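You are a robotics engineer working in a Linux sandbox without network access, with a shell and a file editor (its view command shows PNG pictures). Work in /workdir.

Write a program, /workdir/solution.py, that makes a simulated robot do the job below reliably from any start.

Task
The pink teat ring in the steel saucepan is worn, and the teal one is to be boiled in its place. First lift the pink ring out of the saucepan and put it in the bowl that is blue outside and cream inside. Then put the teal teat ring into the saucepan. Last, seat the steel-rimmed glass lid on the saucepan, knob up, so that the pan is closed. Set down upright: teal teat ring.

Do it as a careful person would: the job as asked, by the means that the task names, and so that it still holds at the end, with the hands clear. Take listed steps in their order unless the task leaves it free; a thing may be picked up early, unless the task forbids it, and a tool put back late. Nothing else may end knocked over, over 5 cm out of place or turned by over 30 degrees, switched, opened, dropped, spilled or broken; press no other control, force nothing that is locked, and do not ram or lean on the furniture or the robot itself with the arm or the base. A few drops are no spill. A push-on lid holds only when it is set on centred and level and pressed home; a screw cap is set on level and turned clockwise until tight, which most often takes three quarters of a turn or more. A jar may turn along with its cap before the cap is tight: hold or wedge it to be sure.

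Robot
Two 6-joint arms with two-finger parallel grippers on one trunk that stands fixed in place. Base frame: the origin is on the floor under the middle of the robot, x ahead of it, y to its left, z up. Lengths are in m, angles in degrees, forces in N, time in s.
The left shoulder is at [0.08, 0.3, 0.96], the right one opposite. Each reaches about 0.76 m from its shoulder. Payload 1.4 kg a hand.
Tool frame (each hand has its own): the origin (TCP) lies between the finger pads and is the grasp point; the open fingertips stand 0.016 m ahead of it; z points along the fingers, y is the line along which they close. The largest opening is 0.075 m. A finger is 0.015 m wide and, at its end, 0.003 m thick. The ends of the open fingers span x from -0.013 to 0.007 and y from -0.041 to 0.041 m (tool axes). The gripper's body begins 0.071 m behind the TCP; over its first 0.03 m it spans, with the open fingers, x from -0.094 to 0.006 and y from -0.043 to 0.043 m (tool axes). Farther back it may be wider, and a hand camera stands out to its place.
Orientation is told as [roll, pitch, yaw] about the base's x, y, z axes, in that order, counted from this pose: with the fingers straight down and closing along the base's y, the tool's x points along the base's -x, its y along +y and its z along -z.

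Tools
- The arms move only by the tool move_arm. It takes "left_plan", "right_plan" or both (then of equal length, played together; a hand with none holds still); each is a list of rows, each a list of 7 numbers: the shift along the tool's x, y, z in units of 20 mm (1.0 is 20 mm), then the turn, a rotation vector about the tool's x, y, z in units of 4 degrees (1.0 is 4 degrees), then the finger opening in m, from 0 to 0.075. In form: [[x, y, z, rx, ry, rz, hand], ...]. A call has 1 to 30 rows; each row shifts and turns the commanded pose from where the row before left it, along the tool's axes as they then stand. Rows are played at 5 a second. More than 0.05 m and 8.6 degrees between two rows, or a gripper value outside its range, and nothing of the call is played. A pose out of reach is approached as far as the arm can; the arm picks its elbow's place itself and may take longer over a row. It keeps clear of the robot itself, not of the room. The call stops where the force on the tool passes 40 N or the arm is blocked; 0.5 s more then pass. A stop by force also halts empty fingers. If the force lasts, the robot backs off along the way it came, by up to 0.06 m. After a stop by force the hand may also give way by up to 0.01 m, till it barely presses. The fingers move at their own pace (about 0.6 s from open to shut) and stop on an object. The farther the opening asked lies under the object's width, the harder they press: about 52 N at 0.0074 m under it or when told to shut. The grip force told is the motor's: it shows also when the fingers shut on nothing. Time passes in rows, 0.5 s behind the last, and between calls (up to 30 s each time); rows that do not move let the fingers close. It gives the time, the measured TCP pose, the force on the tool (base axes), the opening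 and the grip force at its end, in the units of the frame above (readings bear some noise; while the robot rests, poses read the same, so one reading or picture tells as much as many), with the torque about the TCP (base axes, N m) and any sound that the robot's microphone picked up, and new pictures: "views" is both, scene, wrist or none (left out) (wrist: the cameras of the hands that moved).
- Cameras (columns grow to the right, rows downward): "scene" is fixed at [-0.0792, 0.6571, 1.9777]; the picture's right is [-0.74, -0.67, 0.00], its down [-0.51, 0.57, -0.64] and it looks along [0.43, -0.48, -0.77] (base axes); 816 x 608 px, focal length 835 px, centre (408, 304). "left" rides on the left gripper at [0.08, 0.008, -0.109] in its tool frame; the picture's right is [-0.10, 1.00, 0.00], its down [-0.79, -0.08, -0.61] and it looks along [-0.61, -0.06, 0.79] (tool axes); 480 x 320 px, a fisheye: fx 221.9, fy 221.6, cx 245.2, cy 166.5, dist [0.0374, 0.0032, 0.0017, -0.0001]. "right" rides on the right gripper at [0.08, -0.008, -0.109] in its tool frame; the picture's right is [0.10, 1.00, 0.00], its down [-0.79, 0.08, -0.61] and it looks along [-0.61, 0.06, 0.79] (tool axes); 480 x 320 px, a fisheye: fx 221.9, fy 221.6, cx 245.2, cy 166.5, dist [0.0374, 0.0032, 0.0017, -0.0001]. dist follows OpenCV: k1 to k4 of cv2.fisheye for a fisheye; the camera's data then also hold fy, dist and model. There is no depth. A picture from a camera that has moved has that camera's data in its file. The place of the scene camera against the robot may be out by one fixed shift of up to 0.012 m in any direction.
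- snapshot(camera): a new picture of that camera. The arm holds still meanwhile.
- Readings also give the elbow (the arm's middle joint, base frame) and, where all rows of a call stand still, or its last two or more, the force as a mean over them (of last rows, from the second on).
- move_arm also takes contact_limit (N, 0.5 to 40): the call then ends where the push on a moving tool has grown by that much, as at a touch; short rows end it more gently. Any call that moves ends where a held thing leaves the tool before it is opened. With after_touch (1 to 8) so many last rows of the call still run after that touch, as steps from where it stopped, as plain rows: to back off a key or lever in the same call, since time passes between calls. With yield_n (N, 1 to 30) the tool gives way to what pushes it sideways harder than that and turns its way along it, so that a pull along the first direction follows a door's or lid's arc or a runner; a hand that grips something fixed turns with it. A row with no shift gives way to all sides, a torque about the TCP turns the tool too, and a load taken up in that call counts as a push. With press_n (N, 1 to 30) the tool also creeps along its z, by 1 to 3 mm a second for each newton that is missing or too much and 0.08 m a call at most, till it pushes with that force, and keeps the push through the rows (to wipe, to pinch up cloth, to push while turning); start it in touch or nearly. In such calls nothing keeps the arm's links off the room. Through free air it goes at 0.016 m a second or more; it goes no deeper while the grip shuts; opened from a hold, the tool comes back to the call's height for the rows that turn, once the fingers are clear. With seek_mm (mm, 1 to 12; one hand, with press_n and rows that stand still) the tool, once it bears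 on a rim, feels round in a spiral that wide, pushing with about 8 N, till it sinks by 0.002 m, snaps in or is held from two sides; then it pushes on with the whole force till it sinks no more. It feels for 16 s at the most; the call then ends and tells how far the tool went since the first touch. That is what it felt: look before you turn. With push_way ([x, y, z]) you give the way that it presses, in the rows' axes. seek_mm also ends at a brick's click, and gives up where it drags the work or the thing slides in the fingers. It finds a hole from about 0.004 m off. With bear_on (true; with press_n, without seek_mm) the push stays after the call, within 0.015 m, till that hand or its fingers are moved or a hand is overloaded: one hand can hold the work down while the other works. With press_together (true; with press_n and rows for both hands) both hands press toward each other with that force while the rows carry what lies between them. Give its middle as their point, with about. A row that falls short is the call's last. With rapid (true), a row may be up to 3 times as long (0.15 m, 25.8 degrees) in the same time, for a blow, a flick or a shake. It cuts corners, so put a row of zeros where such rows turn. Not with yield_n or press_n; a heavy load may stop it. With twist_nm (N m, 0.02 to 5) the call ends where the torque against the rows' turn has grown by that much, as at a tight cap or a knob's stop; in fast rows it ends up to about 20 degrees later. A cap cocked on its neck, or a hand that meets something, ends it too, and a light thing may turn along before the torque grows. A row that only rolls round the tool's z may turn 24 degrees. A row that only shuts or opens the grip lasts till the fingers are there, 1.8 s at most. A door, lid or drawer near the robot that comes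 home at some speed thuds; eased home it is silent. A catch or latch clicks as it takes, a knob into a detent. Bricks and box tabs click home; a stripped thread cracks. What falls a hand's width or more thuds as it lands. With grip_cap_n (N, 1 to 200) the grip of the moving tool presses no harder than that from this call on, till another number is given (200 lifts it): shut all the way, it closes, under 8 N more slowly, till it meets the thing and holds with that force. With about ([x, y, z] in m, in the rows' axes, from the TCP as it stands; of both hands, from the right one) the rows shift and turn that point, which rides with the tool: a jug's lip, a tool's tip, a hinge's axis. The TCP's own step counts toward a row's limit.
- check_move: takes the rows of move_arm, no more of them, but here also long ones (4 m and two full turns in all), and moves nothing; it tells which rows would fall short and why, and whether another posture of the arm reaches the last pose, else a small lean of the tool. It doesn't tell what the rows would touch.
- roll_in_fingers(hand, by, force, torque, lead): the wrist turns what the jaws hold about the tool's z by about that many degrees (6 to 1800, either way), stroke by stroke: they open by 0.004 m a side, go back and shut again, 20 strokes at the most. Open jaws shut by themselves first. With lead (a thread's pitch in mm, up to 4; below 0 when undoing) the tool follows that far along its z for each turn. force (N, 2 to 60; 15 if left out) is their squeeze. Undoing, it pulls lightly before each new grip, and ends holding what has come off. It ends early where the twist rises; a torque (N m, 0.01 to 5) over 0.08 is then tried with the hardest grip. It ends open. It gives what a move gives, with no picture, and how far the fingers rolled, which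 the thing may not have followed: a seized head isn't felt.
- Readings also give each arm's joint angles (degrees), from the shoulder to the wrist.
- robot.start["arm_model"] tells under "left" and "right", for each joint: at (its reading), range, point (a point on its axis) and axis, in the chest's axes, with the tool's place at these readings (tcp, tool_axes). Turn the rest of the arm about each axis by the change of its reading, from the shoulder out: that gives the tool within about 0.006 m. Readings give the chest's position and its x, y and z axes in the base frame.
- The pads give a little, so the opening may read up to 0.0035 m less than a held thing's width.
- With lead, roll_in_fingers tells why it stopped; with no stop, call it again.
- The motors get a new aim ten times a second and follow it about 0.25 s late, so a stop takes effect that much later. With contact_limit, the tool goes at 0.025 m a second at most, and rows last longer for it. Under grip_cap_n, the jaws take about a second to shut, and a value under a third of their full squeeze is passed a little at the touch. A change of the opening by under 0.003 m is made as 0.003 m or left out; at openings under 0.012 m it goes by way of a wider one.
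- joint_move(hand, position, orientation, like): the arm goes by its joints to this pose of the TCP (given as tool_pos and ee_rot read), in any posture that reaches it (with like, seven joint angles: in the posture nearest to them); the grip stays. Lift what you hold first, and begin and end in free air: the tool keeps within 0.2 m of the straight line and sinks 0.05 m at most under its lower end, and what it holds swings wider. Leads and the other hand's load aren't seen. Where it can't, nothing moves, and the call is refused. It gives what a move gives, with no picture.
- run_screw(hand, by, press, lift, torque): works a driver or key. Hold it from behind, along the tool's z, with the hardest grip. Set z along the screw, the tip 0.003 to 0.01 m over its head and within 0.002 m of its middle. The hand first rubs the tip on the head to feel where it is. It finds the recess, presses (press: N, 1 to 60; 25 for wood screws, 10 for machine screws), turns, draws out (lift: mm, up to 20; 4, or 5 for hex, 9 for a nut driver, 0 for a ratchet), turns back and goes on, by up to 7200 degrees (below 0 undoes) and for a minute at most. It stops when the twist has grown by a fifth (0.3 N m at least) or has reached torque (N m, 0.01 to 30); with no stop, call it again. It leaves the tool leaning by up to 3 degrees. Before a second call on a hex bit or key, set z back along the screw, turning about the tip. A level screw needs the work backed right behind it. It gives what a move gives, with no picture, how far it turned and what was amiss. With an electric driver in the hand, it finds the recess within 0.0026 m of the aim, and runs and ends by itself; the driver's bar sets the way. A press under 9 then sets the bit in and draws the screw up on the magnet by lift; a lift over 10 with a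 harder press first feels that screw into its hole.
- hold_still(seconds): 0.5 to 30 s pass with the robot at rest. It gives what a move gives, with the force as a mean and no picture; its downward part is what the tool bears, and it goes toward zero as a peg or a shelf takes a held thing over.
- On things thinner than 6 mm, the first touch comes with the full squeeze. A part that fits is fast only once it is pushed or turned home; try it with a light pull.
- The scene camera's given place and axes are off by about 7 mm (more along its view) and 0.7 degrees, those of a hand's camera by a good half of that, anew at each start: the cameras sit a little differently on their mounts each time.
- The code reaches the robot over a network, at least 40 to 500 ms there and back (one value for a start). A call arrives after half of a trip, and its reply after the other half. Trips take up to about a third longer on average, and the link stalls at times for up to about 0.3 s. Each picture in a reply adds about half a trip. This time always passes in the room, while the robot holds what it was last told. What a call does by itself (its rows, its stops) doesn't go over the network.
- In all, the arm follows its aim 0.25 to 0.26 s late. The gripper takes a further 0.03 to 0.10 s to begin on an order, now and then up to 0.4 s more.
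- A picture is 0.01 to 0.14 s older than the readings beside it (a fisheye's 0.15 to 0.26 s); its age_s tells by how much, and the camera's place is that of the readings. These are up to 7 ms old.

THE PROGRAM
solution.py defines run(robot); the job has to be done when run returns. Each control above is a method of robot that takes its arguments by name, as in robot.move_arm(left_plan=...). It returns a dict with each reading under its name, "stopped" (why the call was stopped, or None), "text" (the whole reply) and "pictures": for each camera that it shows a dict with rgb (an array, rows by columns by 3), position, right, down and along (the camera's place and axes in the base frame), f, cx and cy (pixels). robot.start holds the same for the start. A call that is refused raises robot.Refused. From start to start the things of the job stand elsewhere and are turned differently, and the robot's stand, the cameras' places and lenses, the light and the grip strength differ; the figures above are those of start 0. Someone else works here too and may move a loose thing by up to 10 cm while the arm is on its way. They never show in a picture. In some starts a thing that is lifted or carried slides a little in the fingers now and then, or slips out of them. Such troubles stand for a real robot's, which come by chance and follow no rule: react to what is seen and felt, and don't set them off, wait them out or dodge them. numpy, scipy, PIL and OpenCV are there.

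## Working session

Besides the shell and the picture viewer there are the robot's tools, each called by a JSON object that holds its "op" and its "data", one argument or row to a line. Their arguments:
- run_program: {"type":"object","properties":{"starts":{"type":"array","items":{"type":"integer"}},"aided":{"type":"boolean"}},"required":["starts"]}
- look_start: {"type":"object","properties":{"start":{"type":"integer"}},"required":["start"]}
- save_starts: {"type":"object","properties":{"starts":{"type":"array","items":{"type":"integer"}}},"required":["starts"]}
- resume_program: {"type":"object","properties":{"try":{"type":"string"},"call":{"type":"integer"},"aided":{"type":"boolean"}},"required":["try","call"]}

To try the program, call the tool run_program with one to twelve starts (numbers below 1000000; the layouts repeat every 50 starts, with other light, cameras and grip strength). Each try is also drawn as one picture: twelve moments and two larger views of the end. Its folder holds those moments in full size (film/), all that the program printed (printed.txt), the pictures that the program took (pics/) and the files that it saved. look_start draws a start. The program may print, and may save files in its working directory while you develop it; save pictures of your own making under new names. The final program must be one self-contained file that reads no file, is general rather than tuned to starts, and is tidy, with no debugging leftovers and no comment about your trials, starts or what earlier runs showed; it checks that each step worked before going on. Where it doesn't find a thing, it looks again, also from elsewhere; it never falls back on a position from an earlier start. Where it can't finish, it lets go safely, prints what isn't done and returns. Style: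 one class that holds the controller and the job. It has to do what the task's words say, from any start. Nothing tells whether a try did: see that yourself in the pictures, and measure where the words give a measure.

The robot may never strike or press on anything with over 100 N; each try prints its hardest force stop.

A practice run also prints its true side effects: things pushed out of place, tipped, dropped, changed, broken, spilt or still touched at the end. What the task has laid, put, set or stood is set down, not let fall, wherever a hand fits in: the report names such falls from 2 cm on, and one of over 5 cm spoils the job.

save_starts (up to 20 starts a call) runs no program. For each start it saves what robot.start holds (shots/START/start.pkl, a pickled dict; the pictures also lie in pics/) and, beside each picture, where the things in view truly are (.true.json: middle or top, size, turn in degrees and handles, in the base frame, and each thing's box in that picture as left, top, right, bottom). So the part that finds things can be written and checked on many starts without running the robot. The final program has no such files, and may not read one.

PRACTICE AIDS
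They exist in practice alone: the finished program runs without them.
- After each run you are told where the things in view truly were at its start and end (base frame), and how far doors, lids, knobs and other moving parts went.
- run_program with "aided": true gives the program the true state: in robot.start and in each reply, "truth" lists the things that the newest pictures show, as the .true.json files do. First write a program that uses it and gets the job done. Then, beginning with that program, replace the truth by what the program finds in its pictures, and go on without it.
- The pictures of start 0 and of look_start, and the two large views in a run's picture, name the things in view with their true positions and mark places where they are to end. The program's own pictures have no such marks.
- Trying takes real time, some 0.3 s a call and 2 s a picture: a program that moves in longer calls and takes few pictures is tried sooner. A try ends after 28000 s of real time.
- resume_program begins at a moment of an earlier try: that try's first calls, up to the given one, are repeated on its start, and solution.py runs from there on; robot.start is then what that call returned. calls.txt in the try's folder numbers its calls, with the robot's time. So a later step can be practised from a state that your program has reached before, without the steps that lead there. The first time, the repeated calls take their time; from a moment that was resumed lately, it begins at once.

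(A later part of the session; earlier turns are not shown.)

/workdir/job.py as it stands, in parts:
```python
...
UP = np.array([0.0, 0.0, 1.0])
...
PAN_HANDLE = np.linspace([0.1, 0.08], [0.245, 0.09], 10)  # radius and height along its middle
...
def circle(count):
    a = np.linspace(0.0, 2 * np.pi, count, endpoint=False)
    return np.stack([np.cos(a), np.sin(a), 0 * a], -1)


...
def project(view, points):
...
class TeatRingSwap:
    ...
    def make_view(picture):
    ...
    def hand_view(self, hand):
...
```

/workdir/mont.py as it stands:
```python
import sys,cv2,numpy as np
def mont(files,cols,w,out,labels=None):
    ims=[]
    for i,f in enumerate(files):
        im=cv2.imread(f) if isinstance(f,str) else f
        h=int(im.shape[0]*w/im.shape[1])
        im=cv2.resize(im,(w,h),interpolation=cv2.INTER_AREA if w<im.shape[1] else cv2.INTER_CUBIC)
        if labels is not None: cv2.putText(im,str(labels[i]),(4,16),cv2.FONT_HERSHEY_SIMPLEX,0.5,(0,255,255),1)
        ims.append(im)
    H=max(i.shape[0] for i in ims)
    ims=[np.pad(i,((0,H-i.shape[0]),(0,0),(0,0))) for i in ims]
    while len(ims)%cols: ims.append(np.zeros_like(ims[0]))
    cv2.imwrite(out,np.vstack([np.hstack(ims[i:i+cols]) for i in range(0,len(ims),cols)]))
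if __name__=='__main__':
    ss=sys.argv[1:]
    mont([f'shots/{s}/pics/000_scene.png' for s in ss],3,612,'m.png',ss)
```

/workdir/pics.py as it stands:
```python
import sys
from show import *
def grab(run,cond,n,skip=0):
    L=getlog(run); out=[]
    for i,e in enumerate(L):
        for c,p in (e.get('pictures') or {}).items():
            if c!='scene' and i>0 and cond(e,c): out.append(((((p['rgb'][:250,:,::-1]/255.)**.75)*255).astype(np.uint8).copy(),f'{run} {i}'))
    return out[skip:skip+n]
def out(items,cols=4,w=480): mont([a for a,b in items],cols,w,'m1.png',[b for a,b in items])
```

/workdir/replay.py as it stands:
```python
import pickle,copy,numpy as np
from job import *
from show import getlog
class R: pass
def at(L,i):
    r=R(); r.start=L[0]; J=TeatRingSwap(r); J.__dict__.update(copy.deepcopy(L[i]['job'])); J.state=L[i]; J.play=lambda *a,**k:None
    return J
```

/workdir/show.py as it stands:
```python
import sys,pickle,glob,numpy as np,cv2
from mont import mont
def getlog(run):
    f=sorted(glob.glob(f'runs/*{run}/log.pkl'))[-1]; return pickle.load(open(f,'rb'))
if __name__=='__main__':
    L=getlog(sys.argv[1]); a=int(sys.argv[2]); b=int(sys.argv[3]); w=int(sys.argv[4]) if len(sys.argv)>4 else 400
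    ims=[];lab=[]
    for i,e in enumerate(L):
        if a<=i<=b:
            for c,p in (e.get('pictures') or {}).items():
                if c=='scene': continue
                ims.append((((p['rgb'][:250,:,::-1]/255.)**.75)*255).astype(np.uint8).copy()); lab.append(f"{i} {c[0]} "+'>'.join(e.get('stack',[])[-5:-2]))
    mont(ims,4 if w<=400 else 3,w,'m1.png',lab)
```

{"op": "run_program", "data": {
  "starts": [209,213,320,326,327,330,335,336,338,339,341,342],
  "aided": true
}}

```text
start 209: the program ran to its end; ended at 186 s after 112 calls; force stops 0; side effects: none; picture: runs/020_start209/film.png
truly, at the start (base frame, m): teat ring middle [0.5, 0.08, 0.881], turned -90.0 degrees; cereal bowl middle [0.462, -0.211, 0.884], turned -135.0 degrees; teat ring middle [0.738, 0.253, 0.876], turned -97.0 degrees; saucepan middle [0.583, 0.08, 0.899], turned 0.0 degrees; saucepan lid middle [0.572, 0.396, 0.879], turned 126.0 degrees; top drawer middle [0.549, 0.247, 0.706], slid to 0.0 (shut 0.0, open 0.38); kitchen scale tare button middle [0.632, -0.329, 0.869], slid to -0.0 (shut 0.0, open 0.002); spare teat cover middle [0.8, 0.3, 0.875], turned -90.0 degrees; kitchen scale middle [0.715, -0.27, 0.859], turned -87.0 degrees; teat cover middle [0.637, 0.633, 0.875], turned -90.0 degrees; middle drawer middle [0.539, 0.247, 0.478], slid to 0.0 (shut 0.0, open 0.38); pan cupboard left door middle [0.369, -0.236, 0.454], turned to 0.0 degrees (shut 0.0, open 100.0)
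truly, at the end (base frame, m): teat ring middle [0.461, -0.211, 0.884], turned -116.0 degrees; cereal bowl middle [0.462, -0.211, 0.884], turned -135.0 degrees; teat ring middle [0.494, 0.086, 0.881], turned -118.0 degrees; saucepan middle [0.583, 0.08, 0.899], turned 0.0 degrees; saucepan lid middle [0.499, 0.081, 0.965], turned 89.0 degrees; kitchen scale tare button middle [0.632, -0.329, 0.869], slid to -0.0 (shut 0.0, open 0.002)
truly, parts that move: top drawer slides from 0 (shut) to 380 (open) mm: 0 at the start, 0 to 0 on the way, 0 at the end; kitchen scale tare button slides from 0 (shut) to 2 (open) mm: -0 at the start, -0 to -0 on the way, -0 at the end; middle drawer slides from 0 (shut) to 380 (open) mm: 0 at the start, 0 to 0 on the way, 0 at the end; pan cupboard left door turns from 0 (shut) to 100 (open) degrees: 0 at the start, 0 to 0 on the way, 0 at the end; microwave door turns from 0 (shut) to 100 (open) degrees: 0 at the start, 0 to 0 on the way, 0 at the end; kettle switch turns from 0 (shut) to 14 (open) degrees: 0 at the start, 0 to 0 on the way, 0 at the end; kettle lid turns from 0 (shut) to 85 (open) degrees: -0 at the start, -0 to -0 on the way, -0 at the end

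start 213: the program ran to its end; ended at 497 s after 296 calls; force stops 0; side effects: none; picture: runs/020_start213/film.png
truly, at the start (base frame, m): teat ring middle [0.55, 0.03, 0.881], turned -90.0 degrees; cereal bowl middle [0.541, -0.344, 0.884], turned -93.0 degrees; teat ring middle [0.782, 0.23, 0.876], turned -57.0 degrees; saucepan middle [0.633, 0.03, 0.899], turned 0.0 degrees; saucepan lid middle [0.548, 0.348, 0.879], turned 71.0 degrees; kitchen scale tare button middle [0.682, -0.379, 0.869], slid to -0.0 (shut 0.0, open 0.002); top drawer middle [0.599, 0.197, 0.706], slid to 0.0 (shut 0.0, open 0.38); kitchen scale middle [0.765, -0.32, 0.859], turned -87.0 degrees; teat cover middle [0.687, 0.583, 0.875], turned -90.0 degrees; pan cupboard left door middle [0.419, -0.286, 0.454], turned to 0.0 degrees (shut 0.0, open 100.0)
truly, at the end (base frame, m): teat ring middle [0.536, -0.344, 0.884], turned -130.0 degrees; cereal bowl middle [0.541, -0.344, 0.884], turned -93.0 degrees; teat ring middle [0.809, 0.241, 0.876], turned -67.0 degrees; saucepan middle [0.633, 0.03, 0.899], turned 0.0 degrees; saucepan lid middle [0.547, 0.348, 0.879], turned 71.0 degrees
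truly, parts that move: kitchen scale tare button slides from 0 (shut) to 2 (open) mm: -0 at the start, -0 to -0 on the way, -0 at the end; top drawer slides from 0 (shut) to 380 (open) mm: 0 at the start, 0 to 0 on the way, 0 at the end; pan cupboard left door turns from 0 (shut) to 100 (open) degrees: 0 at the start, 0 to 0 on the way, 0 at the end; microwave door turns from 0 (shut) to 100 (open) degrees: 0 at the start, 0 to 0 on the way, 0 at the end; kettle switch turns from 0 (shut) to 14 (open) degrees: 0 at the start, 0 to 0 on the way, 0 at the end; kettle lid turns from 0 (shut) to 85 (open) degrees: -0 at the start, -0 to -0 on the way, -0 at the end; middle drawer slides from 0 (shut) to 380 (open) mm: 0 at the start, 0 to 0 on the way, 0 at the end

start 320: the program ran to its end; ended at 190 s after 136 calls; force stops 0; side effects: none; picture: runs/020_start320/film.png
truly, at the start (base frame, m): teat ring middle [0.5, -0.02, 0.881], turned -90.0 degrees; cereal bowl middle [0.446, -0.213, 0.884], turned 97.0 degrees; teat ring middle [0.674, 0.182, 0.876], turned 111.0 degrees; saucepan middle [0.583, -0.02, 0.899], turned 0.0 degrees; saucepan lid middle [0.454, 0.291, 0.879], turned 139.0 degrees; top drawer middle [0.549, 0.147, 0.706], slid to 0.0 (shut 0.0, open 0.38); teat cover middle [0.637, 0.533, 0.875], turned -90.0 degrees; kitchen scale middle [0.715, -0.37, 0.859], turned -87.0 degrees; spare teat cover middle [0.8, 0.2, 0.875], turned -90.0 degrees; pan cupboard left door middle [0.369, -0.336, 0.454], turned to 0.0 degrees (shut 0.0, open 100.0)
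truly, at the end (base frame, m): teat ring middle [0.446, -0.214, 0.884], turned -110.0 degrees; cereal bowl middle [0.446, -0.213, 0.884], turned 97.0 degrees; teat ring middle [0.485, -0.006, 0.881], turned 84.0 degrees; saucepan middle [0.583, -0.02, 0.899], turned 0.0 degrees; saucepan lid middle [0.5, -0.02, 0.965], turned 104.0 degrees
truly, parts that move: top drawer slides from 0 (shut) to 380 (open) mm: 0 at the start, 0 to 0 on the way, 0 at the end; pan cupboard left door turns from 0 (shut) to 100 (open) degrees: 0 at the start, 0 to 0 on the way, 0 at the end; kitchen scale tare button slides from 0 (shut) to 2 (open) mm: -0 at the start, -0 to -0 on the way, -0 at the end; kettle switch turns from 0 (shut) to 14 (open) degrees: 0 at the start, 0 to 0 on the way, 0 at the end; middle drawer slides from 0 (shut) to 380 (open) mm: 0 at the start, 0 to 0 on the way, 0 at the end

start 326: the program ran to its end; ended at 184 s after 111 calls; force stops 0; side effects: none; picture: runs/020_start326/film.png
truly, at the start (base frame, m): teat ring middle [0.5, -0.02, 0.881], turned -90.0 degrees; cereal bowl middle [0.502, -0.33, 0.884], turned -1.0 degrees; teat ring middle [0.661, 0.206, 0.876], turned -2.0 degrees; saucepan middle [0.583, -0.02, 0.899], turned 0.0 degrees; saucepan lid middle [0.412, 0.238, 0.879], turned -156.0 degrees; top drawer middle [0.549, 0.147, 0.706], slid to 0.0 (shut 0.0, open 0.38); kitchen scale tare button middle [0.632, -0.429, 0.869], slid to -0.0 (shut 0.0, open 0.002); teat cover middle [0.637, 0.533, 0.875], turned -90.0 degrees; kitchen scale middle [0.715, -0.37, 0.859], turned -87.0 degrees; pan cupboard left door middle [0.369, -0.336, 0.454], turned to 0.0 degrees (shut 0.0, open 100.0)
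truly, at the end (base frame, m): teat ring middle [0.501, -0.332, 0.884], turned -127.0 degrees; cereal bowl middle [0.502, -0.33, 0.884], turned -1.0 degrees; teat ring middle [0.496, -0.02, 0.881], turned -28.0 degrees; saucepan middle [0.583, -0.02, 0.899], turned 0.0 degrees; saucepan lid middle [0.5, -0.021, 0.966], turned 177.0 degrees; kitchen scale tare button middle [0.632, -0.429, 0.869], slid to -0.0 (shut 0.0, open 0.002)
truly, parts that move: top drawer slides from 0 (shut) to 380 (open) mm: 0 at the start, 0 to 0 on the way, 0 at the end; kitchen scale tare button slides from 0 (shut) to 2 (open) mm: -0 at the start, -0 to -0 on the way, -0 at the end; pan cupboard left door turns from 0 (shut) to 100 (open) degrees: 0 at the start, 0 to 0 on the way, 0 at the end; microwave door turns from 0 (shut) to 100 (open) degrees: 0 at the start, 0 to 0 on the way, 0 at the end; kettle switch turns from 0 (shut) to 14 (open) degrees: 0 at the start, 0 to 0 on the way, 0 at the end; kettle lid turns from 0 (shut) to 85 (open) degrees: -0 at the start, -0 to -0 on the way, -0 at the end; middle drawer slides from 0 (shut) to 380 (open) mm: 0 at the start, 0 to 0 on the way, 0 at the end

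start 327: the program ran to its end; ended at 166 s after 107 calls; force stops 0; side effects: none; picture: runs/020_start327/film.png
truly, at the start (base frame, m): teat ring middle [0.5, 0.03, 0.881], turned -90.0 degrees; cereal bowl middle [0.442, -0.202, 0.884], turned -151.0 degrees; teat ring middle [0.702, 0.186, 0.876], turned -41.0 degrees; saucepan middle [0.583, 0.03, 0.899], turned 0.0 degrees; saucepan lid middle [0.454, 0.336, 0.879], turned 110.0 degrees; top drawer middle [0.549, 0.197, 0.706], slid to 0.0 (shut 0.0, open 0.38); kitchen scale middle [0.715, -0.32, 0.859], turned -87.0 degrees; pan cupboard left door middle [0.369, -0.286, 0.454], turned to 0.0 degrees (shut 0.0, open 100.0); teat cover middle [0.637, 0.583, 0.875], turned -90.0 degrees
truly, at the end (base frame, m): teat ring middle [0.442, -0.201, 0.884], turned -112.0 degrees; cereal bowl middle [0.442, -0.202, 0.884], turned -151.0 degrees; teat ring middle [0.497, 0.034, 0.881], turned -62.0 degrees; saucepan middle [0.583, 0.03, 0.899], turned 0.0 degrees; saucepan lid middle [0.501, 0.03, 0.965], turned 74.0 degrees
truly, parts that move: top drawer slides from 0 (shut) to 380 (open) mm: 0 at the start, 0 to 0 on the way, 0 at the end; pan cupboard left door turns from 0 (shut) to 100 (open) degrees: 0 at the start, 0 to 0 on the way, 0 at the end; kitchen scale tare button slides from 0 (shut) to 2 (open) mm: -0 at the start, -0 to -0 on the way, -0 at the end; kettle switch turns from 0 (shut) to 14 (open) degrees: 0 at the start, 0 to 0 on the way, 0 at the end

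start 330: the program ran to its end; ended at 131 s after 87 calls; force stops 0; side effects: teat ring was dragged, not carried; picture: runs/020_start330/film.png
truly, at the start (base frame, m): teat ring middle [0.5, -0.02, 0.881], turned -90.0 degrees; cereal bowl middle [0.457, -0.247, 0.884], turned 174.0 degrees; teat ring middle [0.689, 0.163, 0.876], turned -134.0 degrees; saucepan middle [0.583, -0.02, 0.899], turned 0.0 degrees; saucepan lid middle [0.42, 0.214, 0.879], turned -2.0 degrees; top drawer middle [0.549, 0.147, 0.706], slid to 0.0 (shut 0.0, open 0.38); kitchen scale tare button middle [0.632, -0.429, 0.869], slid to -0.0 (shut 0.0, open 0.002); teat cover middle [0.637, 0.533, 0.875], turned -90.0 degrees; kitchen scale middle [0.715, -0.37, 0.859], turned -87.0 degrees; pan cupboard left door middle [0.369, -0.336, 0.454], turned to 0.0 degrees (shut 0.0, open 100.0)
truly, at the end (base frame, m): teat ring middle [0.457, -0.246, 0.884], turned -115.0 degrees; cereal bowl middle [0.457, -0.247, 0.884], turned 173.0 degrees; teat ring middle [0.678, 0.087, 0.876], turned -146.0 degrees; saucepan middle [0.583, -0.02, 0.899], turned 0.0 degrees; saucepan lid middle [0.42, 0.214, 0.879], turned -2.0 degrees; kitchen scale tare button middle [0.632, -0.429, 0.869], slid to -0.0 (shut 0.0, open 0.002)
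truly, parts that move: top drawer slides from 0 (shut) to 380 (open) mm: 0 at the start, 0 to 0 on the way, 0 at the end; kitchen scale tare button slides from 0 (shut) to 2 (open) mm: -0 at the start, -0 to -0 on the way, -0 at the end; pan cupboard left door turns from 0 (shut) to 100 (open) degrees: 0 at the start, 0 to 0 on the way, 0 at the end; kettle switch turns from 0 (shut) to 14 (open) degrees: 0 at the start, 0 to 0 on the way, 0 at the end

start 335: the program ran to its end; ended at 274 s after 189 calls; force stops 0; side effects: none; picture: runs/020_start335/film.png
truly, at the start (base frame, m): teat ring middle [0.5, -0.02, 0.881], turned -90.0 degrees; cereal bowl middle [0.453, -0.314, 0.884], turned -61.0 degrees; teat ring middle [0.727, 0.207, 0.876], turned -18.0 degrees; saucepan middle [0.583, -0.02, 0.899], turned 0.0 degrees; saucepan lid middle [0.469, 0.297, 0.879], turned 0.0 degrees; top drawer middle [0.549, 0.147, 0.706], slid to 0.0 (shut 0.0, open 0.38); teat cover middle [0.637, 0.533, 0.875], turned -90.0 degrees; kitchen scale tare button middle [0.632, -0.429, 0.869], slid to -0.0 (shut 0.0, open 0.002); spare teat cover middle [0.8, 0.2, 0.875], turned -90.0 degrees; kitchen scale middle [0.715, -0.37, 0.859], turned -87.0 degrees; pan cupboard left door middle [0.369, -0.336, 0.454], turned to 0.0 degrees (shut 0.0, open 100.0)
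truly, at the end (base frame, m): teat ring middle [0.45, -0.313, 0.884], turned -125.0 degrees; cereal bowl middle [0.453, -0.314, 0.884], turned -61.0 degrees; teat ring middle [0.495, -0.016, 0.881], turned -35.0 degrees; saucepan middle [0.583, -0.02, 0.899], turned 0.0 degrees; saucepan lid middle [0.5, -0.021, 0.965], turned -35.0 degrees; kitchen scale tare button middle [0.632, -0.429, 0.869], slid to -0.0 (shut 0.0, open 0.002)
truly, parts that move: top drawer slides from 0 (shut) to 380 (open) mm: 0 at the start, 0 to 0 on the way, 0 at the end; kitchen scale tare button slides from 0 (shut) to 2 (open) mm: -0 at the start, -0 to -0 on the way, -0 at the end; pan cupboard left door turns from 0 (shut) to 100 (open) degrees: 0 at the start, 0 to 0 on the way, 0 at the end; microwave door turns from 0 (shut) to 100 (open) degrees: 0 at the start, 0 to 0 on the way, 0 at the end; kettle switch turns from 0 (shut) to 14 (open) degrees: 0 at the start, 0 to 0 on the way, 0 at the end; kettle lid turns from 0 (shut) to 85 (open) degrees: -0 at the start, -0 to -0 on the way, -0 at the end

start 336: the program ran to its end; ended at 175 s after 124 calls; force stops 0; side effects: none; picture: runs/020_start336/film.png
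truly, at the start (base frame, m): teat ring middle [0.5, 0.03, 0.881], turned -90.0 degrees; cereal bowl middle [0.435, -0.275, 0.884], turned 145.0 degrees; teat ring middle [0.695, 0.297, 0.876], turned 98.0 degrees; saucepan middle [0.583, 0.03, 0.899], turned 0.0 degrees; saucepan lid middle [0.538, 0.343, 0.879], turned 96.0 degrees; top drawer middle [0.549, 0.197, 0.706], slid to 0.0 (shut 0.0, open 0.38); kitchen scale tare button middle [0.632, -0.379, 0.869], slid to -0.0 (shut 0.0, open 0.002); teat cover middle [0.637, 0.583, 0.875], turned -90.0 degrees; spare teat cover middle [0.8, 0.25, 0.875], turned -90.0 degrees; kitchen scale middle [0.715, -0.32, 0.859], turned -87.0 degrees; pan cupboard left door middle [0.369, -0.286, 0.454], turned to 0.0 degrees (shut 0.0, open 100.0); middle drawer middle [0.539, 0.197, 0.478], slid to 0.0 (shut 0.0, open 0.38)
truly, at the end (base frame, m): teat ring middle [0.435, -0.273, 0.884], turned -123.0 degrees; cereal bowl middle [0.435, -0.275, 0.884], turned 145.0 degrees; teat ring middle [0.496, 0.032, 0.881], turned 62.0 degrees; saucepan middle [0.583, 0.03, 0.899], turned 0.0 degrees; saucepan lid middle [0.501, 0.03, 0.966], turned 59.0 degrees; kitchen scale tare button middle [0.632, -0.379, 0.869], slid to -0.0 (shut 0.0, open 0.002)
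truly, parts that move: top drawer slides from 0 (shut) to 380 (open) mm: 0 at the start, 0 to 0 on the way, 0 at the end; kitchen scale tare button slides from 0 (shut) to 2 (open) mm: -0 at the start, -0 to -0 on the way, -0 at the end; pan cupboard left door turns from 0 (shut) to 100 (open) degrees: 0 at the start, 0 to 0 on the way, 0 at the end; middle drawer slides from 0 (shut) to 380 (open) mm: 0 at the start, 0 to 0 on the way, 0 at the end; microwave door turns from 0 (shut) to 100 (open) degrees: 0 at the start, 0 to 0 on the way, 0 at the end; kettle lid turns from 0 (shut) to 85 (open) degrees: -0 at the start, -0 to -0 on the way, -0 at the end; kettle switch turns from 0 (shut) to 14 (open) degrees: 0 at the start, 0 to 0 on the way, 0 at the end

start 338: the program ran to its end; ended at 196 s after 109 calls; force stops 0; side effects: none; picture: runs/020_start338/film.png
truly, at the start (base frame, m): teat ring middle [0.55, 0.08, 0.881], turned -90.0 degrees; cereal bowl middle [0.519, -0.155, 0.884], turned 132.0 degrees; teat ring middle [0.787, 0.214, 0.876], turned 8.0 degrees; saucepan middle [0.633, 0.08, 0.899], turned 0.0 degrees; saucepan lid middle [0.524, 0.434, 0.879], turned 104.0 degrees; top drawer middle [0.599, 0.247, 0.706], slid to 0.0 (shut 0.0, open 0.38); kitchen scale middle [0.765, -0.27, 0.859], turned -87.0 degrees; pan cupboard left door middle [0.419, -0.236, 0.454], turned to 0.0 degrees (shut 0.0, open 100.0); microwave door middle [0.718, -0.584, 0.991], turned to 0.0 degrees (shut 0.0, open 100.0); teat cover middle [0.687, 0.633, 0.875], turned -90.0 degrees
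truly, at the end (base frame, m): teat ring middle [0.514, -0.159, 0.884], turned -110.0 degrees; cereal bowl middle [0.519, -0.155, 0.884], turned 132.0 degrees; teat ring middle [0.546, 0.086, 0.881], turned -5.0 degrees; saucepan middle [0.633, 0.08, 0.899], turned 0.0 degrees; saucepan lid middle [0.55, 0.079, 0.965], turned 62.0 degrees
truly, parts that move: top drawer slides from 0 (shut) to 380 (open) mm: 0 at the start, 0 to 0 on the way, 0 at the end; pan cupboard left door turns from 0 (shut) to 100 (open) degrees: 0 at the start, 0 to 0 on the way, 0 at the end; microwave door turns from 0 (shut) to 100 (open) degrees: 0 at the start, 0 to 0 on the way, 0 at the end; kitchen scale tare button slides from 0 (shut) to 2 (open) mm: -0 at the start, -0 to -0 on the way, -0 at the end; kettle switch turns from 0 (shut) to 14 (open) degrees: 0 at the start, 0 to 0 on the way, 0 at the end; kettle lid turns from 0 (shut) to 85 (open) degrees: -0 at the start, -0 to -0 on the way, -0 at the end

start 339: the program ran to its end; ended at 171 s after 115 calls; force stops 0; side effects: none; picture: runs/020_start339/film.png
truly, at the start (base frame, m): teat ring middle [0.5, 0.03, 0.881], turned -90.0 degrees; cereal bowl middle [0.492, -0.262, 0.884], turned 167.0 degrees; teat ring middle [0.704, 0.162, 0.876], turned 95.0 degrees; saucepan middle [0.583, 0.03, 0.899], turned 0.0 degrees; saucepan lid middle [0.585, 0.345, 0.879], turned 104.0 degrees; top drawer middle [0.549, 0.197, 0.706], slid to 0.0 (shut 0.0, open 0.38); kitchen scale tare button middle [0.632, -0.379, 0.869], slid to -0.0 (shut 0.0, open 0.002); teat cover middle [0.637, 0.583, 0.875], turned -90.0 degrees; spare teat cover middle [0.8, 0.25, 0.875], turned -90.0 degrees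; kitchen scale middle [0.715, -0.32, 0.859], turned -87.0 degrees; pan cupboard left door middle [0.369, -0.286, 0.454], turned to 0.0 degrees (shut 0.0, open 100.0); middle drawer middle [0.539, 0.197, 0.478], slid to 0.0 (shut 0.0, open 0.38)
truly, at the end (base frame, m): teat ring middle [0.488, -0.262, 0.884], turned -122.0 degrees; cereal bowl middle [0.492, -0.262, 0.884], turned 167.0 degrees; teat ring middle [0.498, 0.037, 0.881], turned 76.0 degrees; saucepan middle [0.583, 0.03, 0.899], turned 0.0 degrees; saucepan lid middle [0.501, 0.03, 0.965], turned 67.0 degrees; kitchen scale tare button middle [0.632, -0.379, 0.869], slid to -0.0 (shut 0.0, open 0.002)
truly, parts that move: top drawer slides from 0 (shut) to 380 (open) mm: 0 at the start, 0 to 0 on the way, 0 at the end; kitchen scale tare button slides from 0 (shut) to 2 (open) mm: -0 at the start, -0 to -0 on the way, -0 at the end; pan cupboard left door turns from 0 (shut) to 100 (open) degrees: 0 at the start, 0 to 0 on the way, 0 at the end; middle drawer slides from 0 (shut) to 380 (open) mm: 0 at the start, 0 to 0 on the way, 0 at the end; microwave door turns from 0 (shut) to 100 (open) degrees: 0 at the start, 0 to 0 on the way, 0 at the end; kettle switch turns from 0 (shut) to 14 (open) degrees: 0 at the start, 0 to 0 on the way, 0 at the end; kettle lid turns from 0 (shut) to 85 (open) degrees: -0 at the start, -0 to -0 on the way, -0 at the end

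start 341: the program ran to its end; ended at 194 s after 119 calls; force stops 0; side effects: none; picture: runs/020_start341/film.png
truly, at the start (base frame, m): teat ring middle [0.5, 0.03, 0.881], turned -90.0 degrees; cereal bowl middle [0.493, -0.182, 0.884], turned -178.0 degrees; teat ring middle [0.755, 0.17, 0.876], turned -120.0 degrees; saucepan middle [0.583, 0.03, 0.899], turned 0.0 degrees; saucepan lid middle [0.573, 0.38, 0.879], turned 35.0 degrees; top drawer middle [0.549, 0.197, 0.706], slid to 0.0 (shut 0.0, open 0.38); kitchen scale tare button middle [0.632, -0.379, 0.869], slid to -0.0 (shut 0.0, open 0.002); teat cover middle [0.637, 0.583, 0.875], turned -90.0 degrees; spare teat cover middle [0.8, 0.25, 0.875], turned -90.0 degrees; kitchen scale middle [0.715, -0.32, 0.859], turned -87.0 degrees; pan cupboard left door middle [0.369, -0.286, 0.454], turned to 0.0 degrees (shut 0.0, open 100.0); middle drawer middle [0.539, 0.197, 0.478], slid to 0.0 (shut 0.0, open 0.38)
truly, at the end (base frame, m): teat ring middle [0.492, -0.183, 0.884], turned -114.0 degrees; cereal bowl middle [0.493, -0.182, 0.884], turned -178.0 degrees; teat ring middle [0.497, 0.036, 0.881], turned -143.0 degrees; saucepan middle [0.583, 0.03, 0.899], turned 0.0 degrees; saucepan lid middle [0.501, 0.029, 0.966], turned 2.0 degrees; kitchen scale tare button middle [0.632, -0.379, 0.869], slid to -0.0 (shut 0.0, open 0.002)
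truly, parts that move: top drawer slides from 0 (shut) to 380 (open) mm: 0 at the start, 0 to 0 on the way, 0 at the end; kitchen scale tare button slides from 0 (shut) to 2 (open) mm: -0 at the start, -0 to -0 on the way, -0 at the end; pan cupboard left door turns from 0 (shut) to 100 (open) degrees: 0 at the start, 0 to 0 on the way, 0 at the end; middle drawer slides from 0 (shut) to 380 (open) mm: 0 at the start, 0 to 0 on the way, 0 at the end; kettle lid turns from 0 (shut) to 85 (open) degrees: -0 at the start, -0 to -0 on the way, -0 at the end; kettle switch turns from 0 (shut) to 14 (open) degrees: 0 at the start, 0 to 0 on the way, 0 at the end

start 342: the program ran to its end; ended at 182 s after 119 calls; force stops 0; side effects: none; picture: runs/020_start342/film.png
truly, at the start (base frame, m): teat ring middle [0.55, 0.08, 0.881], turned -90.0 degrees; cereal bowl middle [0.467, -0.255, 0.884], turned -1.0 degrees; teat ring middle [0.703, 0.321, 0.876], turned -1.0 degrees; saucepan middle [0.633, 0.08, 0.899], turned 0.0 degrees; saucepan lid middle [0.521, 0.36, 0.879], turned -105.0 degrees; top drawer middle [0.599, 0.247, 0.706], slid to 0.0 (shut 0.0, open 0.38); kitchen scale tare button middle [0.682, -0.329, 0.869], slid to -0.0 (shut 0.0, open 0.002); teat cover middle [0.687, 0.633, 0.875], turned -90.0 degrees; pan cupboard left door middle [0.419, -0.236, 0.454], turned to 0.0 degrees (shut 0.0, open 100.0)
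truly, at the end (base frame, m): teat ring middle [0.467, -0.256, 0.884], turned -123.0 degrees; cereal bowl middle [0.467, -0.255, 0.884], turned -1.0 degrees; teat ring middle [0.546, 0.08, 0.881], turned -27.0 degrees; saucepan middle [0.633, 0.08, 0.899], turned 0.0 degrees; saucepan lid middle [0.551, 0.08, 0.965], turned -137.0 degrees
truly, parts that move: top drawer slides from 0 (shut) to 380 (open) mm: 0 at the start, 0 to 0 on the way, 0 at the end; kitchen scale tare button slides from 0 (shut) to 2 (open) mm: -0 at the start, -0 to -0 on the way, -0 at the end; pan cupboard left door turns from 0 (shut) to 100 (open) degrees: 0 at the start, 0 to 0 on the way, 0 at the end; microwave door turns from 0 (shut) to 100 (open) degrees: 0 at the start, 0 to 0 on the way, 0 at the end; kettle switch turns from 0 (shut) to 14 (open) degrees: 0 at the start, 0 to 0 on the way, 0 at the end; kettle lid turns from 0 (shut) to 85 (open) degrees: -0 at the start, -0 to -0 on the way, -0 at the end; middle drawer slides from 0 (shut) to 380 (open) mm: 0 at the start, 0 to 0 on the way, 0 at the end
```

```bash
cd /workdir && cat > brief.py <<'E'
import glob,sys,os,re
n=sys.argv[1]
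for d in sorted(glob.glob(f'runs/{n}_*'),key=lambda x:int(x.split('start')[1])):
    if len(sys.argv)>2 and d.split('start')[1] not in sys.argv[2:]: continue
    t=open(d+'/out.txt').read().split('\n'); o=[]
    for l in t:
        l=re.sub(r'\s+',' ',l).replace('[ ','[')
        if m:=re.match(r'(\w+) (rescue |standing )?plan (.*?) cost (\S+)',l): o.append(f'\n   {m[1]} {m[2] or ""}<{m[3]} c{m[4]}>')
        elif m:=re.match(r'NOTE \w+ final (.*)',l): o.append(re.sub(r'(-?\d+\.\d*)',lambda k:str(round(float(k[1]))),m[1]).replace(' ]',']'))
        elif l.startswith('NOTE') : o.append(l[5:])
        elif l.startswith(('STOP','Stopped','Traceback')) or 'Error' in l: o.append(l[:60])
        elif m:=re.match(r' held \[(.*?)\].* (\S+)$',l):
            if len(o) and 'H' not in ''.join(o[-2:]) or (len(o)>1 and 'H' not in o[-2] and 'H' in o[-1]): o.append('H(%s;%s)'%(','.join(str(round(float(v))) for v in m[1].split()),m[2]))
    print('==',d[5:],' '.join(o)[:int(os.environ.get('W',900))])
E
W=1500 python brief.py 020
```

```text
== 020_start209 
   pink <0.0 34.0 0.0 c3.4> [-1 0 1] H(3,0,6;0.0104) H(4,0,7;0.0094) 
   teal <0.0 58.0 0.0 c11.8> [-6 -1 3] [2 -1 -1] H(0,-1,6;0.0101) H(0,0,10;0.0101) 
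   lid <0.0 32.0 0.0 c3.2> [4 0 3] [3 0 1] H(2,0,6;0.04) H(2,0,6;0.04)
== 020_start213 
   pink <0.0 36.0 0.0 c3.6> [0 0 3] H(2,0,9;0.0102) H(2,0,10;0.0102) 
   teal <-20.0 66.0 25.0 c27.0> [-3 8 -13] [0 6 -13] [-4 -1 -10] [-2 -1 -11] 
   teal <-20.0 66.0 25.0 c28.5> [17 -12 -1] [-15 14 -2] [50 -28 8] 
   teal <-20.0 66.0 25.0 c29.0> [-5 6 -1] [5 0 -3] [-3 5 -2] [7 -2 1] [-1 2 1] lost teal 
   teal <-10.0 66.0 30.0 c30.2> [-17 8 -5] [3 0 -6] [4 -1 -3] [11 -9 1] [-1 0 -3] lost teal 
   teal <-10.0 70.0 40.0 c42.9> [3 4 -8] [3 4 -8] [2 0 -6] 
   teal <-10.0 70.0 40.0 c41.0> [3 -1 3] [2 4 -6] [2 4 -5] [-1 3 -1] lost teal 
   teal <-10.0 70.0 40.0 c42.8> [-12 9 -2] [7 -2 -1] [4 0 0] [3 1 2] 
   teal <-10.0 72.0 40.0 c43.9> [8 2 -9] [4 5 -8] [0 1 -6] 
   teal <-10.0 70.0 40.0 c41.3> [8 4 -9] [3 4 -8] [0 1 -6] 
   teal <-10.0 70.0 35.0 c39.3> [3 5 -8] [4 5 -8] [2 2 -8] 
   teal <-10.0 70.0 35.0 c39.4> [9 0 -4] [2 0 -3] lost teal Stopped: the teal could not be set down in its place. Not do
== 020_start320 
   pink <0.0 24.0 0.0 c2.4> [-2 1 1] H(1,0,6;0.0104) H(0,0,7;0.0104) 
   teal <0.0 46.0 0.0 c10.6> [-6 0 1] [2 0 -1] H(2,0,6;0.0097) H(2,0,6;0.0097) 
   lid <0.0 42.0 0.0 c4.2> [-4 -1 2] [0 0 1] H(3,0,8;0.0401) H(3,0,7;0.0401) 
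   lid <0.0 40.0 0.0 c4.0> [0 0 2] H(0,0,9;0.0403) H(0,0,9;0.0403)
== 020_start326 
   pink <0.0 24.0 0.0 c2.4> [1 0 2] H(2,0,8;0.0102) H(2,0,10;0.0102) 
   teal <0.0 40.0 0.0 c5.7> [5 0 3] [1 0 0] H(0,0,6;0.0102) H(0,0,6;0.0102) 
   lid <0.0 42.0 0.0 c4.2> [0 1 2] H(-1,0,8;0.0403) H(-1,0,8;0.0403)
== 020_start327 
   pink <0.0 30.0 0.0 c3.0> [-3 0 2] H(3,0,9;0.0103) H(2,0,10;0.0103) 
   teal <0.0 50.0 0.0 c11.0> [-2 0 1] H(-2,0,7;0.0107) H(-3,0,10;0.0107) 
   lid <0.0 36.0 0.0 c3.6> [-2 -1 2] H(-3,0,8;0.0403) H(-3,0,8;0.0403)
== 020_start330 
   pink <0.0 24.0 0.0 c2.4> [0 -2 2] H(1,0,6;0.0105) H(0,0,7;0.0105) 
   teal <-10.0 52.0 5.0 c12.9> 
   teal <-20.0 10.0 -45.0 cinf> 
   teal <-20.0 10.0 -45.0 cinf> 
   teal <-20.0 10.0 -45.0 cinf> 
   teal <-20.0 10.0 -45.0 cinf> 
   teal <-20.0 10.0 -45.0 cinf> 
   teal <-20.0 10.0 -45.0 cinf> 
   teal <-20.0 10.0 -45.0 cinf> 
   teal <-20.0 10.0 -45.0 cinf> 
   teal <-20.0 10.0 -45.0 cinf> 
   teal <-20.0 10.0 -45.0 cinf> Stopped: the teal could not be set down in its place. Not do
== 020_start335 
   pink <0.0 24.0 0.0 c2.4> [0 0 2] H(3,0,7;0.0102) H(2,0,8;0.0102) 
   teal <0.0 58.0 5.0 c12.3> 
   teal <0.0 60.0 -40.0 c86.8> [1 -1 2] H(4,-2,11;0.0122) not firm 0.0039 0.011 0.0122 
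   teal <0.0 62.0 -35.0 c91.3> [3 -2 0] H(3,-2,10;0.0125) not firm 0.0029 0.0096 0.0125 
   teal <0.0 62.0 -15.0 c120.8> [1 -2 0] H(-3,-8,-1;0.0202) not firm -0.0029 -0.001 0.0202 
   teal <-10.0 64.0 -45.0 c133.9> [2 1 2] H(0,-12,6;0.0288) not firm 0.0003 0.0058 0.0288 
   teal <-10.0 64.0 -40.0 c128.2> [1 1 3] H(2,-3,11;0.0128) not firm 0.0022 0.0107 0.0128 
   lid <0.0 38.0 0.0 c3.8> [-4 0 3] [0 0 1] H(0,0,8;0.0403) H(0,0,7;0.0403)
== 020_start336 
   pink <0.0 28.0 0.0 c2.8> [-1 0 2] H(2,0,6;0.0106) H(3,0,7;0.0102) 
   teal <0.0 42.0 0.0 c8.3> 
   teal <0.0 38.0 0.0 c3.9> [2 0 7] [-8 0 -4] [3 1 -5] [1 1 -5] H(2,0,1;0.0099) H(2,0,1;0.0099) 
   lid <0.0 34.0 0.0 c3.4> [1 0 2] H(3,0,9;0.0402) H(3,0,9;0.0402)
== 020_start338 
   pink <0.0 38.0 0.0 c4.4> [1 1 -1] H(-1,0,6;0.011) H(-1,0,7;0.011) 
   teal <0.0 66.0 25.0 c24.5> [1 0 1] H(0,0,7;0.0109) H(1,0,8;0.01) 
   lid <0.0 36.0 0.0 c3.6> [0 1 2] H(2,0,10;0.0402) H(2,0,9;0.0402)
== 020_start339 
   pink <0.0 28.0 0.0 c2.8> [-3 1 2] [1 1 -1] H(2,0,6;0.0105) H(2,-1,6;0.0105) 
   teal <0.0 50.0 0.0 c11.0> [-5 -1 2] [2 -1 1] H(1,-1,8;0.0099) H(1,0,10;0.0099) 
   lid <0.0 34.0 0.0 c3.4> [5 2 3] [3 2 0] H(2,0,7;0.04) H(2,0,7;0.04)
== 020_start341 
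   pink <0.0 28.0 0.0 c2.8> [0 1 2] H(2,0,6;0.0109) H(1,0,7;0.0108) 
   teal <0.0 60.0 0.0 c12.0> [-5 0 5] [1 1 -1] H(1,-1,5;0.0101) H(0,0,8;0.0101) 
   lid <0.0 32.0 0.0 c3.2> [-3 -1 2] [4 0 2] [4 0 1] [2 0 1] H(-1,0,7;0.0401) H(2,0,10;0.0399)
== 020_start342 
   pink <0.0 38.0 0.0 c4.8> [2 1 1] H(-1,0,7;0.0109) H(-1,0,8;0.0109) 
   teal <0.0 44.0 0.0 c10.4> [-6 0 2] [5 0 0] [0 -1 1] H(1,0,8;0.0101) H(0,0,9;0.0101) 
   lid <0.0 36.0 0.0 c3.6> [-7 0 3] [4 0 0] [4 0 1] [-1 0 2] H(-1,0,8;0.0403) H(-1,0,8;0.0403)
```

```bash
cd /workdir && cat > trk.py <<'E'
import sys,numpy as np
from show import getlog
L=getlog(sys.argv[1]); nm=sys.argv[2]; p=None; h='right' if nm=='pink' else 'left'
name={'lid':'saucepan lid','bowl':'cereal bowl','pan':'saucepan'}.get(nm,'teat ring')
for i,e in enumerate(L):
    T=[t for t in e.get('truth') or [] if t['name']==name]
    if name=='teat ring':
        if p is None and T: 
            T=[t for t in T if (t['centre'][2]>.879)==(nm=='pink')]
        elif p is not None:
            T=sorted(T,key=lambda t:np.linalg.norm(np.array(t['centre'])-p[0]))[:1]
            T=[t for t in T if np.linalg.norm(np.array(t['centre'])-p[0])<.25]
    if T:
        s=(np.array(T[0]['centre']),T[0]['tilt'])
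        if p is None or np.abs(s[0]-p[0]).max()>.0015 or abs(s[1]-p[1])>2:
            print(i,'>'.join(e.get('stack',[])[-4:-1]),s[0],s[1],'hand',e.get(h+'_tool_pos')); p=s
E
python trk.py 020_start330 teal; python trk.py 020_start335 teal | head -30; python trk.py 020_start213 teal | head -30; grep -A14 "^lid plan" runs/020_start320/out.txt | cut -c1-140 | head -40; grep -A12 "^teal plan" runs/020_start213/out.txt | cut -c1-140 | head -40
```

```text
0  [0.689 0.163 0.876] 0 hand [0.3069, 0.3005, 0.8851]
60 pick>approach>move [0.678 0.087 0.876] 0 hand [0.6531, 0.1787, 0.9502]
0  [0.727 0.207 0.876] 0 hand [0.3974, 0.3, 0.8855]
60 pick>approach>move [0.75  0.15  0.876] 0 hand [0.6907, 0.2153, 0.9372]
61 approach>see>look [0.759 0.127 0.876] 0 hand [0.6908, 0.2154, 0.9376]
76 pick>grasp>set_grip [0.762 0.122 0.877] 3 hand [0.7568, 0.1289, 0.9085]
78 pick>let_go>set_grip [0.762 0.122 0.876] 0 hand [0.7579, 0.1286, 0.9098]
93 pick>grasp>set_grip [0.764 0.117 0.878] 4 hand [0.7593, 0.1227, 0.9078]
95 pick>let_go>set_grip [0.763 0.116 0.876] 0 hand [0.7592, 0.1226, 0.9073]
125 pick>approach>move [0.764 0.114 0.876] 0 hand [0.7602, 0.1152, 0.9068]
127 pick>grasp>set_grip [0.763 0.107 0.876] 0 hand [0.7595, 0.1146, 0.897]
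144 pick>grasp>set_grip [0.761 0.101 0.878] 5 hand [0.7601, 0.1067, 0.9071]
146 pick>lift>move [0.704 0.116 0.991] 25 hand [0.7068, 0.132, 1.0207]
0  [0.782 0.23  0.876] 0 hand [0.3939, 0.303, 0.8907]
74 approach>see>look [0.783 0.232 0.876] 0 hand [0.7879, 0.2423, 0.8805]
76 approach>see>look [0.784 0.234 0.876] 0 hand [0.7884, 0.2442, 0.882]
95 approach>nudge>move [0.785 0.236 0.876] 0 hand [0.7937, 0.235, 0.9218]
119 pick>grasp>set_grip [0.79  0.234 0.876] 0 hand [0.7886, 0.2446, 0.8944]
146 pick>grasp>set_grip [0.806 0.231 0.876] 0 hand [0.801, 0.2415, 0.9114]
167 approach>nudge>move [0.806 0.234 0.876] 0 hand [0.8077, 0.2426, 0.8823]
169 pick>lift>move [0.803 0.236 0.876] 0 hand [0.7467, 0.2641, 1.0076]
191 pick>let_go>set_grip [0.806 0.235 0.876] 0 hand [0.8047, 0.2453, 0.8882]
215 approach>see>look [0.807 0.238 0.876] 0 hand [0.8094, 0.2414, 0.9016]
232 approach>nudge>move [0.809 0.241 0.876] 0 hand [0.8057, 0.251, 0.8822]
234 pick>lift>move [0.804 0.243 0.876] 0 hand [0.7452, 0.2704, 1.0102]
250 approach>nudge>move [0.806 0.245 0.876] 0 hand [0.8022, 0.2549, 0.8828]
252 pick>lift>move [0.804 0.246 0.876] 0 hand [0.7416, 0.2721, 1.0098]
286 pick>grasp>set_grip [0.809 0.241 0.876] 0 hand [0.7977, 0.2566, 0.885]
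lid plan 0.0 42.0 0.0 cost 4.2 reach 0.1736 room 0.0526
lid 0.07 True s0.89 [ 3.3  0.8 -4.2] [0. 0. 1.] err [ 2.1 -0.1  4.4]
lid 0.042 True s0.71 [-0.1  0.1  0.3] [0. 0. 1.] err [-1.2  1.2 -0.8]
lid 0.018 True s0.60 [ 0.5 -0.4  0.4] [0. 0. 1.] err [-0.9  0.8  0.8]
lid 0.002 True s0.58 [ 0.2 -0.4  0.4] [0. 0. 1.] err [-2.3  0.6 -2.8]
NOTE lid final [-3.8 -0.9  1.8]
lid 0.0 True s0.56 [-0.   0.1 -0.3] [0. 0. 1.] err [-0.8 -0.4  0.6]
NOTE lid final [0.2 0.5 1.2]
  held [3.  0.2 7.6] [-39.6  -0.6 -41. ] s0.43 0.0401
  held [2.8 0.2 7.4] [-39.   -0.5 -41.6] s0.55 0.0401
lid release 0.0 44.0 0.0 cost 0.2 reach 0.0278 room 0.0629 off 0.9
lid release 0.0 44.0 0.0 cost 0.2 reach 0.0278 room 0.0629 off 0.9
  held [ 2.9 -0.   7.2] [-39.   -0.6 -41.6] s0.51 0.0401
put 0.05 True s1.10 [-0.2  0.4 -1.7] err [-0.3  5.3  6.3]
down 0.028 err [ 1.8 -0.9  0.1]
--
lid plan 0.0 40.0 0.0 cost 4.0 reach 0.0417 room 0.0627
lid 0.07 True s0.75 [-1.1  0.9  0.7] [-0.07 -0.07  1.  ] err [  0.5  -1.3 -13.3]
lid 0.042 True s0.79 [2.  1.9 0.1] [-0.07 -0.07  1.  ] err [-4.8  1.5 10.7]
lid 0.018 True s0.79 [ 0.2 -0.1  0.4] [-0.07 -0.07  1.  ] err [ 1.4 -1.9  6.1]
lid 0.002 True s0.72 [ 0.3 -0.4  0.2] [-0.07 -0.07  1.  ] err [ 0.3 -0.8 -0.3]
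NOTE lid final [0.1 0.4 2. ]
  held [ 0.3 -0.1  8.8] [-36.3   0.3 -43.9] s0.61 0.0403
  held [-0.  -0.1  8.9] [-36.4   0.3 -43.9] s0.58 0.0403
lid release 0.0 40.0 0.0 cost 0.1 reach 0.0187 room 0.0622 off 0.5
lid release 0.0 40.0 0.0 cost 0.1 reach 0.0187 room 0.0622 off 0.5
  held [ 0.  -0.1  8.9] [-36.4   0.3 -43.9] s0.55 0.0403
put 0.05 True s1.10 [0.8 0.6 0.7] err [-0.6  0.5 -5.6]
down 0.028 err [ 0.2 -0.2 -0.5]
down 0.012 err [ 1.  -1.6 -5.6]
down -0.003 err [ 0.9 -1.   2.2]
teal plan -20.0 66.0 25.0 cost 27.0 reach 0.0134 room 0.0159
teal 0.07 True s1.16 [11.1  1.4 -8.3] [0. 0. 1.] err [3.4 1.1 6.8]
teal 0.042 True s1.15 [ 1.9 -0.1  1. ] [0. 0. 1.] err [-1.7  2.4 -5.3]
teal 0.018 True s1.15 [ 3.3 -0.1  0.4] [0. 0. 1.] err [ 4.4 -0.4  8.3]
teal 0.002 True s0.95 [-9.8 10.8 -0.7] [0. 0. 1.] err [ -2.3   0.7 -13. ]
NOTE teal final [ -2.7   7.6 -13.1]
teal 0.0 True s0.92 [ 1.1  3.9 -0.2] [0. 0. 1.] err [ 8.3 -5.7 -8.1]
NOTE teal final [ -0.3   6.3 -12.9]
teal 0.0 True s0.87 [0.9 1.8 0.2] [0. 0. 1.] err [ 8.7  0.6 -6.7]
NOTE teal final [-4.2 -0.6 -9.6]
teal 0.0 True s0.90 [-1.   3.7 -0.5] [0. 0. 1.] err [ 8.3  0.7 -5.4]
NOTE teal final [ -1.5  -0.9 -10.9]
locate teal 0.0 True s1.11 [ -5.6 -17.4   8. ] [0. 0. 1.]
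--
teal plan -20.0 66.0 25.0 cost 28.5 reach 0.0120 room 0.0159
teal 0.07 True s1.16 [11.4  1.  -8.3] [0. 0. 1.] err [2.  2.3 3. ]
teal 0.042 True s1.16 [ 1.8 -0.3  1.1] [0. 0. 1.] err [-1.7  1.8 -2.9]
teal 0.018 True s1.01 [2.8 1.3 1.1] [0. 0. 1.] err [ 2.8 -0.8  2.6]
teal 0.002 True s0.97 [-7.7  2.7 -1.3] [0. 0. 1.] err [ 2.8  0.7 15.2]
NOTE teal final [ 17.3 -11.7  -1.3]
teal 0.0 True s0.86 [7.1 2.2 1.1] [0. 0. 1.] err [ -1.7  -0.7 -16.8]
NOTE teal final [-15.2  14.   -2.2]
teal 0.0 False s0.00 [0. 0. 0.] [0. 0. 1.] err [ 8.8 -3.3 55.4]
NOTE teal final [ 49.6 -27.7   7.5]
teal 0.0 True s0.88 [-18.6  10.9  -1.3] [0. 0. 1.] err [ -5.5  -1.  -18.6]
locate teal 0.0 True s1.10 [  3.7 -15.8   7.6] [0. 0. 1.]
locate teal 0.0 True s1.10 [ 0.1 -0.1 -0. ] [0. 0. 1.]
--
teal plan -20.0 66.0 25.0 cost 29.0 reach 0.0117 room 0.0159
teal 0.07 True s1.16 [11.8 -0.4 -9. ] [0. 0. 1.] err [1.8 1.5 9.2]
teal 0.042 True s1.05 [0.8 2.5 1.8] [0. 0. 1.] err [-3.5  1.3 -7.7]
teal 0.018 True s0.97 [0.2 3.4 1.6] [0. 0. 1.] err [ 3.6 -0.2 -3.8]
teal 0.002 True s0.90 [-0.3  2.9 -0.2] [0. 0. 1.] err [-2.3 -0.1 -9.2]
NOTE teal final [-5.   6.3 -1.1]
teal 0.0 True s0.92 [0.2 2.4 0.5] [0. 0. 1.] err [ 2.8 -1.2  3.1]
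NOTE teal final [ 4.7  0.  -2.6]
teal 0.0 True s0.92 [ 1.8  1.6 -0.2] [0. 0. 1.] err [ 0.3 -1.1 -4.9]
NOTE teal final [-2.7  4.8 -1.8]
teal 0.0 True s0.92 [1.  0.4 0.3] [0. 0. 1.] err [ 1.8 -1.6  7.4]
NOTE teal final [ 7.3 -2.   1.1]
```

```bash
cd /workdir && grep -A8 "^down 0.028" runs/020_start320/out.txt | cut -c1-140 | head -9; python trk.py 020_start320 lid; python - <<'E'
from replay import *
np.set_printoptions(precision=3,suppress=True)
for run,i in (('020_start330',70),('020_start335',68)):
    L=getlog(run); J=at(L,i); print(run,L[i]['stack'],J.place,J.handle.argmax()*5,np.sort(J.handle)[-5:],np.argsort(J.handle)[-5:]*5)
E
```

```text
down 0.028 err [ 1.8 -0.9  0.1]
down 0.012 err [ 1.7  0.  -3.7]
down -0.003 err [ 4.5 -0.8  9.3]
down -0.003 err [5.4 1.1 6.6]
locate lid 0.0 True s0.76 [9.1 4.2 2.3] [-0.07 -0.07  1.  ]
locate lid 0.0 True s0.85 [-0.1  0.1  0.1] [-0.07 -0.07  1.  ]
check lid [9.1 4.2 2.3] 5.4
lid plan 0.0 40.0 0.0 cost 4.0 reach 0.0417 room 0.0627
lid 0.07 True s0.75 [-1.1  0.9  0.7] [-0.07 -0.07  1.  ] err [  0.5  -1.3 -13.3]
0  [0.454 0.291 0.879] 0 hand [0.3933, 0.3031, 0.8906]
101 pick>lift>move [0.443 0.291 0.99 ] 4 hand [0.4457, 0.2912, 1.0066]
103 put>lower>move [ 0.499 -0.012  1.023] 2 hand [0.5021, -0.0033, 1.0399]
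105 lower>touch_down>move [ 0.501 -0.018  0.993] 5 hand [0.5039, -0.0113, 1.0141]
106 lower>touch_down>move [ 0.501 -0.018  0.973] 5 hand [0.5038, -0.0105, 0.9945]
107 lower>touch_down>move [ 0.505 -0.019  0.972] 5 hand [0.5067, -0.0115, 0.9927]
108 lower>touch_down>move [ 0.506 -0.016  0.969] 6 hand [0.5066, -0.009, 0.9896]
125 pick>lift>move [ 0.499 -0.01   0.986] 5 hand [0.501, 0.0005, 1.0047]
127 put>lower>move [ 0.497 -0.019  1.008] 1 hand [0.4998, -0.0062, 1.0263]
129 lower>touch_down>move [ 0.499 -0.02   0.993] 1 hand [0.502, -0.0067, 1.0115]
130 lower>touch_down>move [ 0.501 -0.02   0.972] 1 hand [0.503, -0.0082, 0.9909]
131 lower>touch_down>move [ 0.501 -0.021  0.966] 1 hand [0.5032, -0.0078, 0.9844]
020_start330 ['run', 'fill_pan', 'transfer', 'locate', 'confirm', 'see', 'look', 'play'] {'bowl': array([ 0.46 , -0.244,  0.852]), 'pan': array([ 0.497, -0.023,  0.857]), 'lid': array([0.421, 0.216, 0.853]), 'teal': array([0.678, 0.089, 0.857]), 'pink': array([ 0.458, -0.243,  0.86 ])} 40 [0.395 0.431 0.698 1.66  1.865] [  5 115  50   0  40]
020_start335 ['run', 'fill_pan', 'transfer', 'pick', 'approach', 'move', 'play'] {'bowl': array([ 0.456, -0.313,  0.852]), 'pan': array([ 0.5  , -0.024,  0.851]), 'lid': array([0.47 , 0.294, 0.847]), 'teal': array([0.756, 0.122, 0.851]), 'pink': array([ 0.452, -0.312,  0.86 ])} 40 [0.597 0.94  0.968 1.732 2.04 ] [ 95  50 100   0  40]
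```

```bash
cd /workdir && cat > t_hd.py <<'E'
from replay import *
import pics,sys
np.set_printoptions(precision=2,suppress=True)
L=getlog(sys.argv[1]); p=np.zeros(72); items=[]
for i,e in enumerate(L):
    if i and (e['job']['handle']!=p).any():
        d=e['job']['handle']-p; p=e['job']['handle']; k=i-1
        print(k,list(L[k]['pictures']),'at0 %.2f'%d[0],'best',d.argmax()*5,'%.2f'%d.max())
        J=at(L,k); c=list(L[k]['pictures'])[0]
        if str(k) in sys.argv[2:]:
            v=J.make_view(L[k]['pictures'][c]) if c=='scene' else J.hand_view(c); im=(((L[k]['pictures'][c]['rgb'][:,:,::-1]/255.)**.6)*255).astype(np.uint8).copy()
            for a,col in ((0,(0,255,0)),(d.argmax(),(0,0,255))):
                for q in project(v,e['job']['place']['pan']+circle(72)[a]*PAN_HANDLE[:,:1]+UP*PAN_HANDLE[:,1:]): cv2.circle(im,tuple(np.round(q).astype(int).tolist()),1,col,-1)
            if c=='scene':
                q=project(v,e['job']['place']['pan']).astype(int); im=im[q[1]-160:q[1]+53,q[0]-200:q[0]+120]; im=cv2.resize(im,(480,320))
            items.append((im,str(k)))
    if i>72: break
if items: pics.out(items,3,520)
E
python t_hd.py 020_start335 8 15 20 48 49 54
```

```text
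5 ['scene'] at0 1.00 best 0 1.00
16 ['right'] at0 0.04 best 50 0.28
17 ['right'] at0 0.04 best 40 0.32
19 ['right'] at0 0.63 best 0 0.63
22 ['right'] at0 0.00 best 40 0.49
24 ['right'] at0 0.00 best 40 0.55
26 ['right'] at0 0.00 best 90 0.09
28 ['right'] at0 0.00 best 120 0.08
48 ['left'] at0 0.01 best 355 0.09
49 ['left'] at0 0.02 best 355 0.09
```

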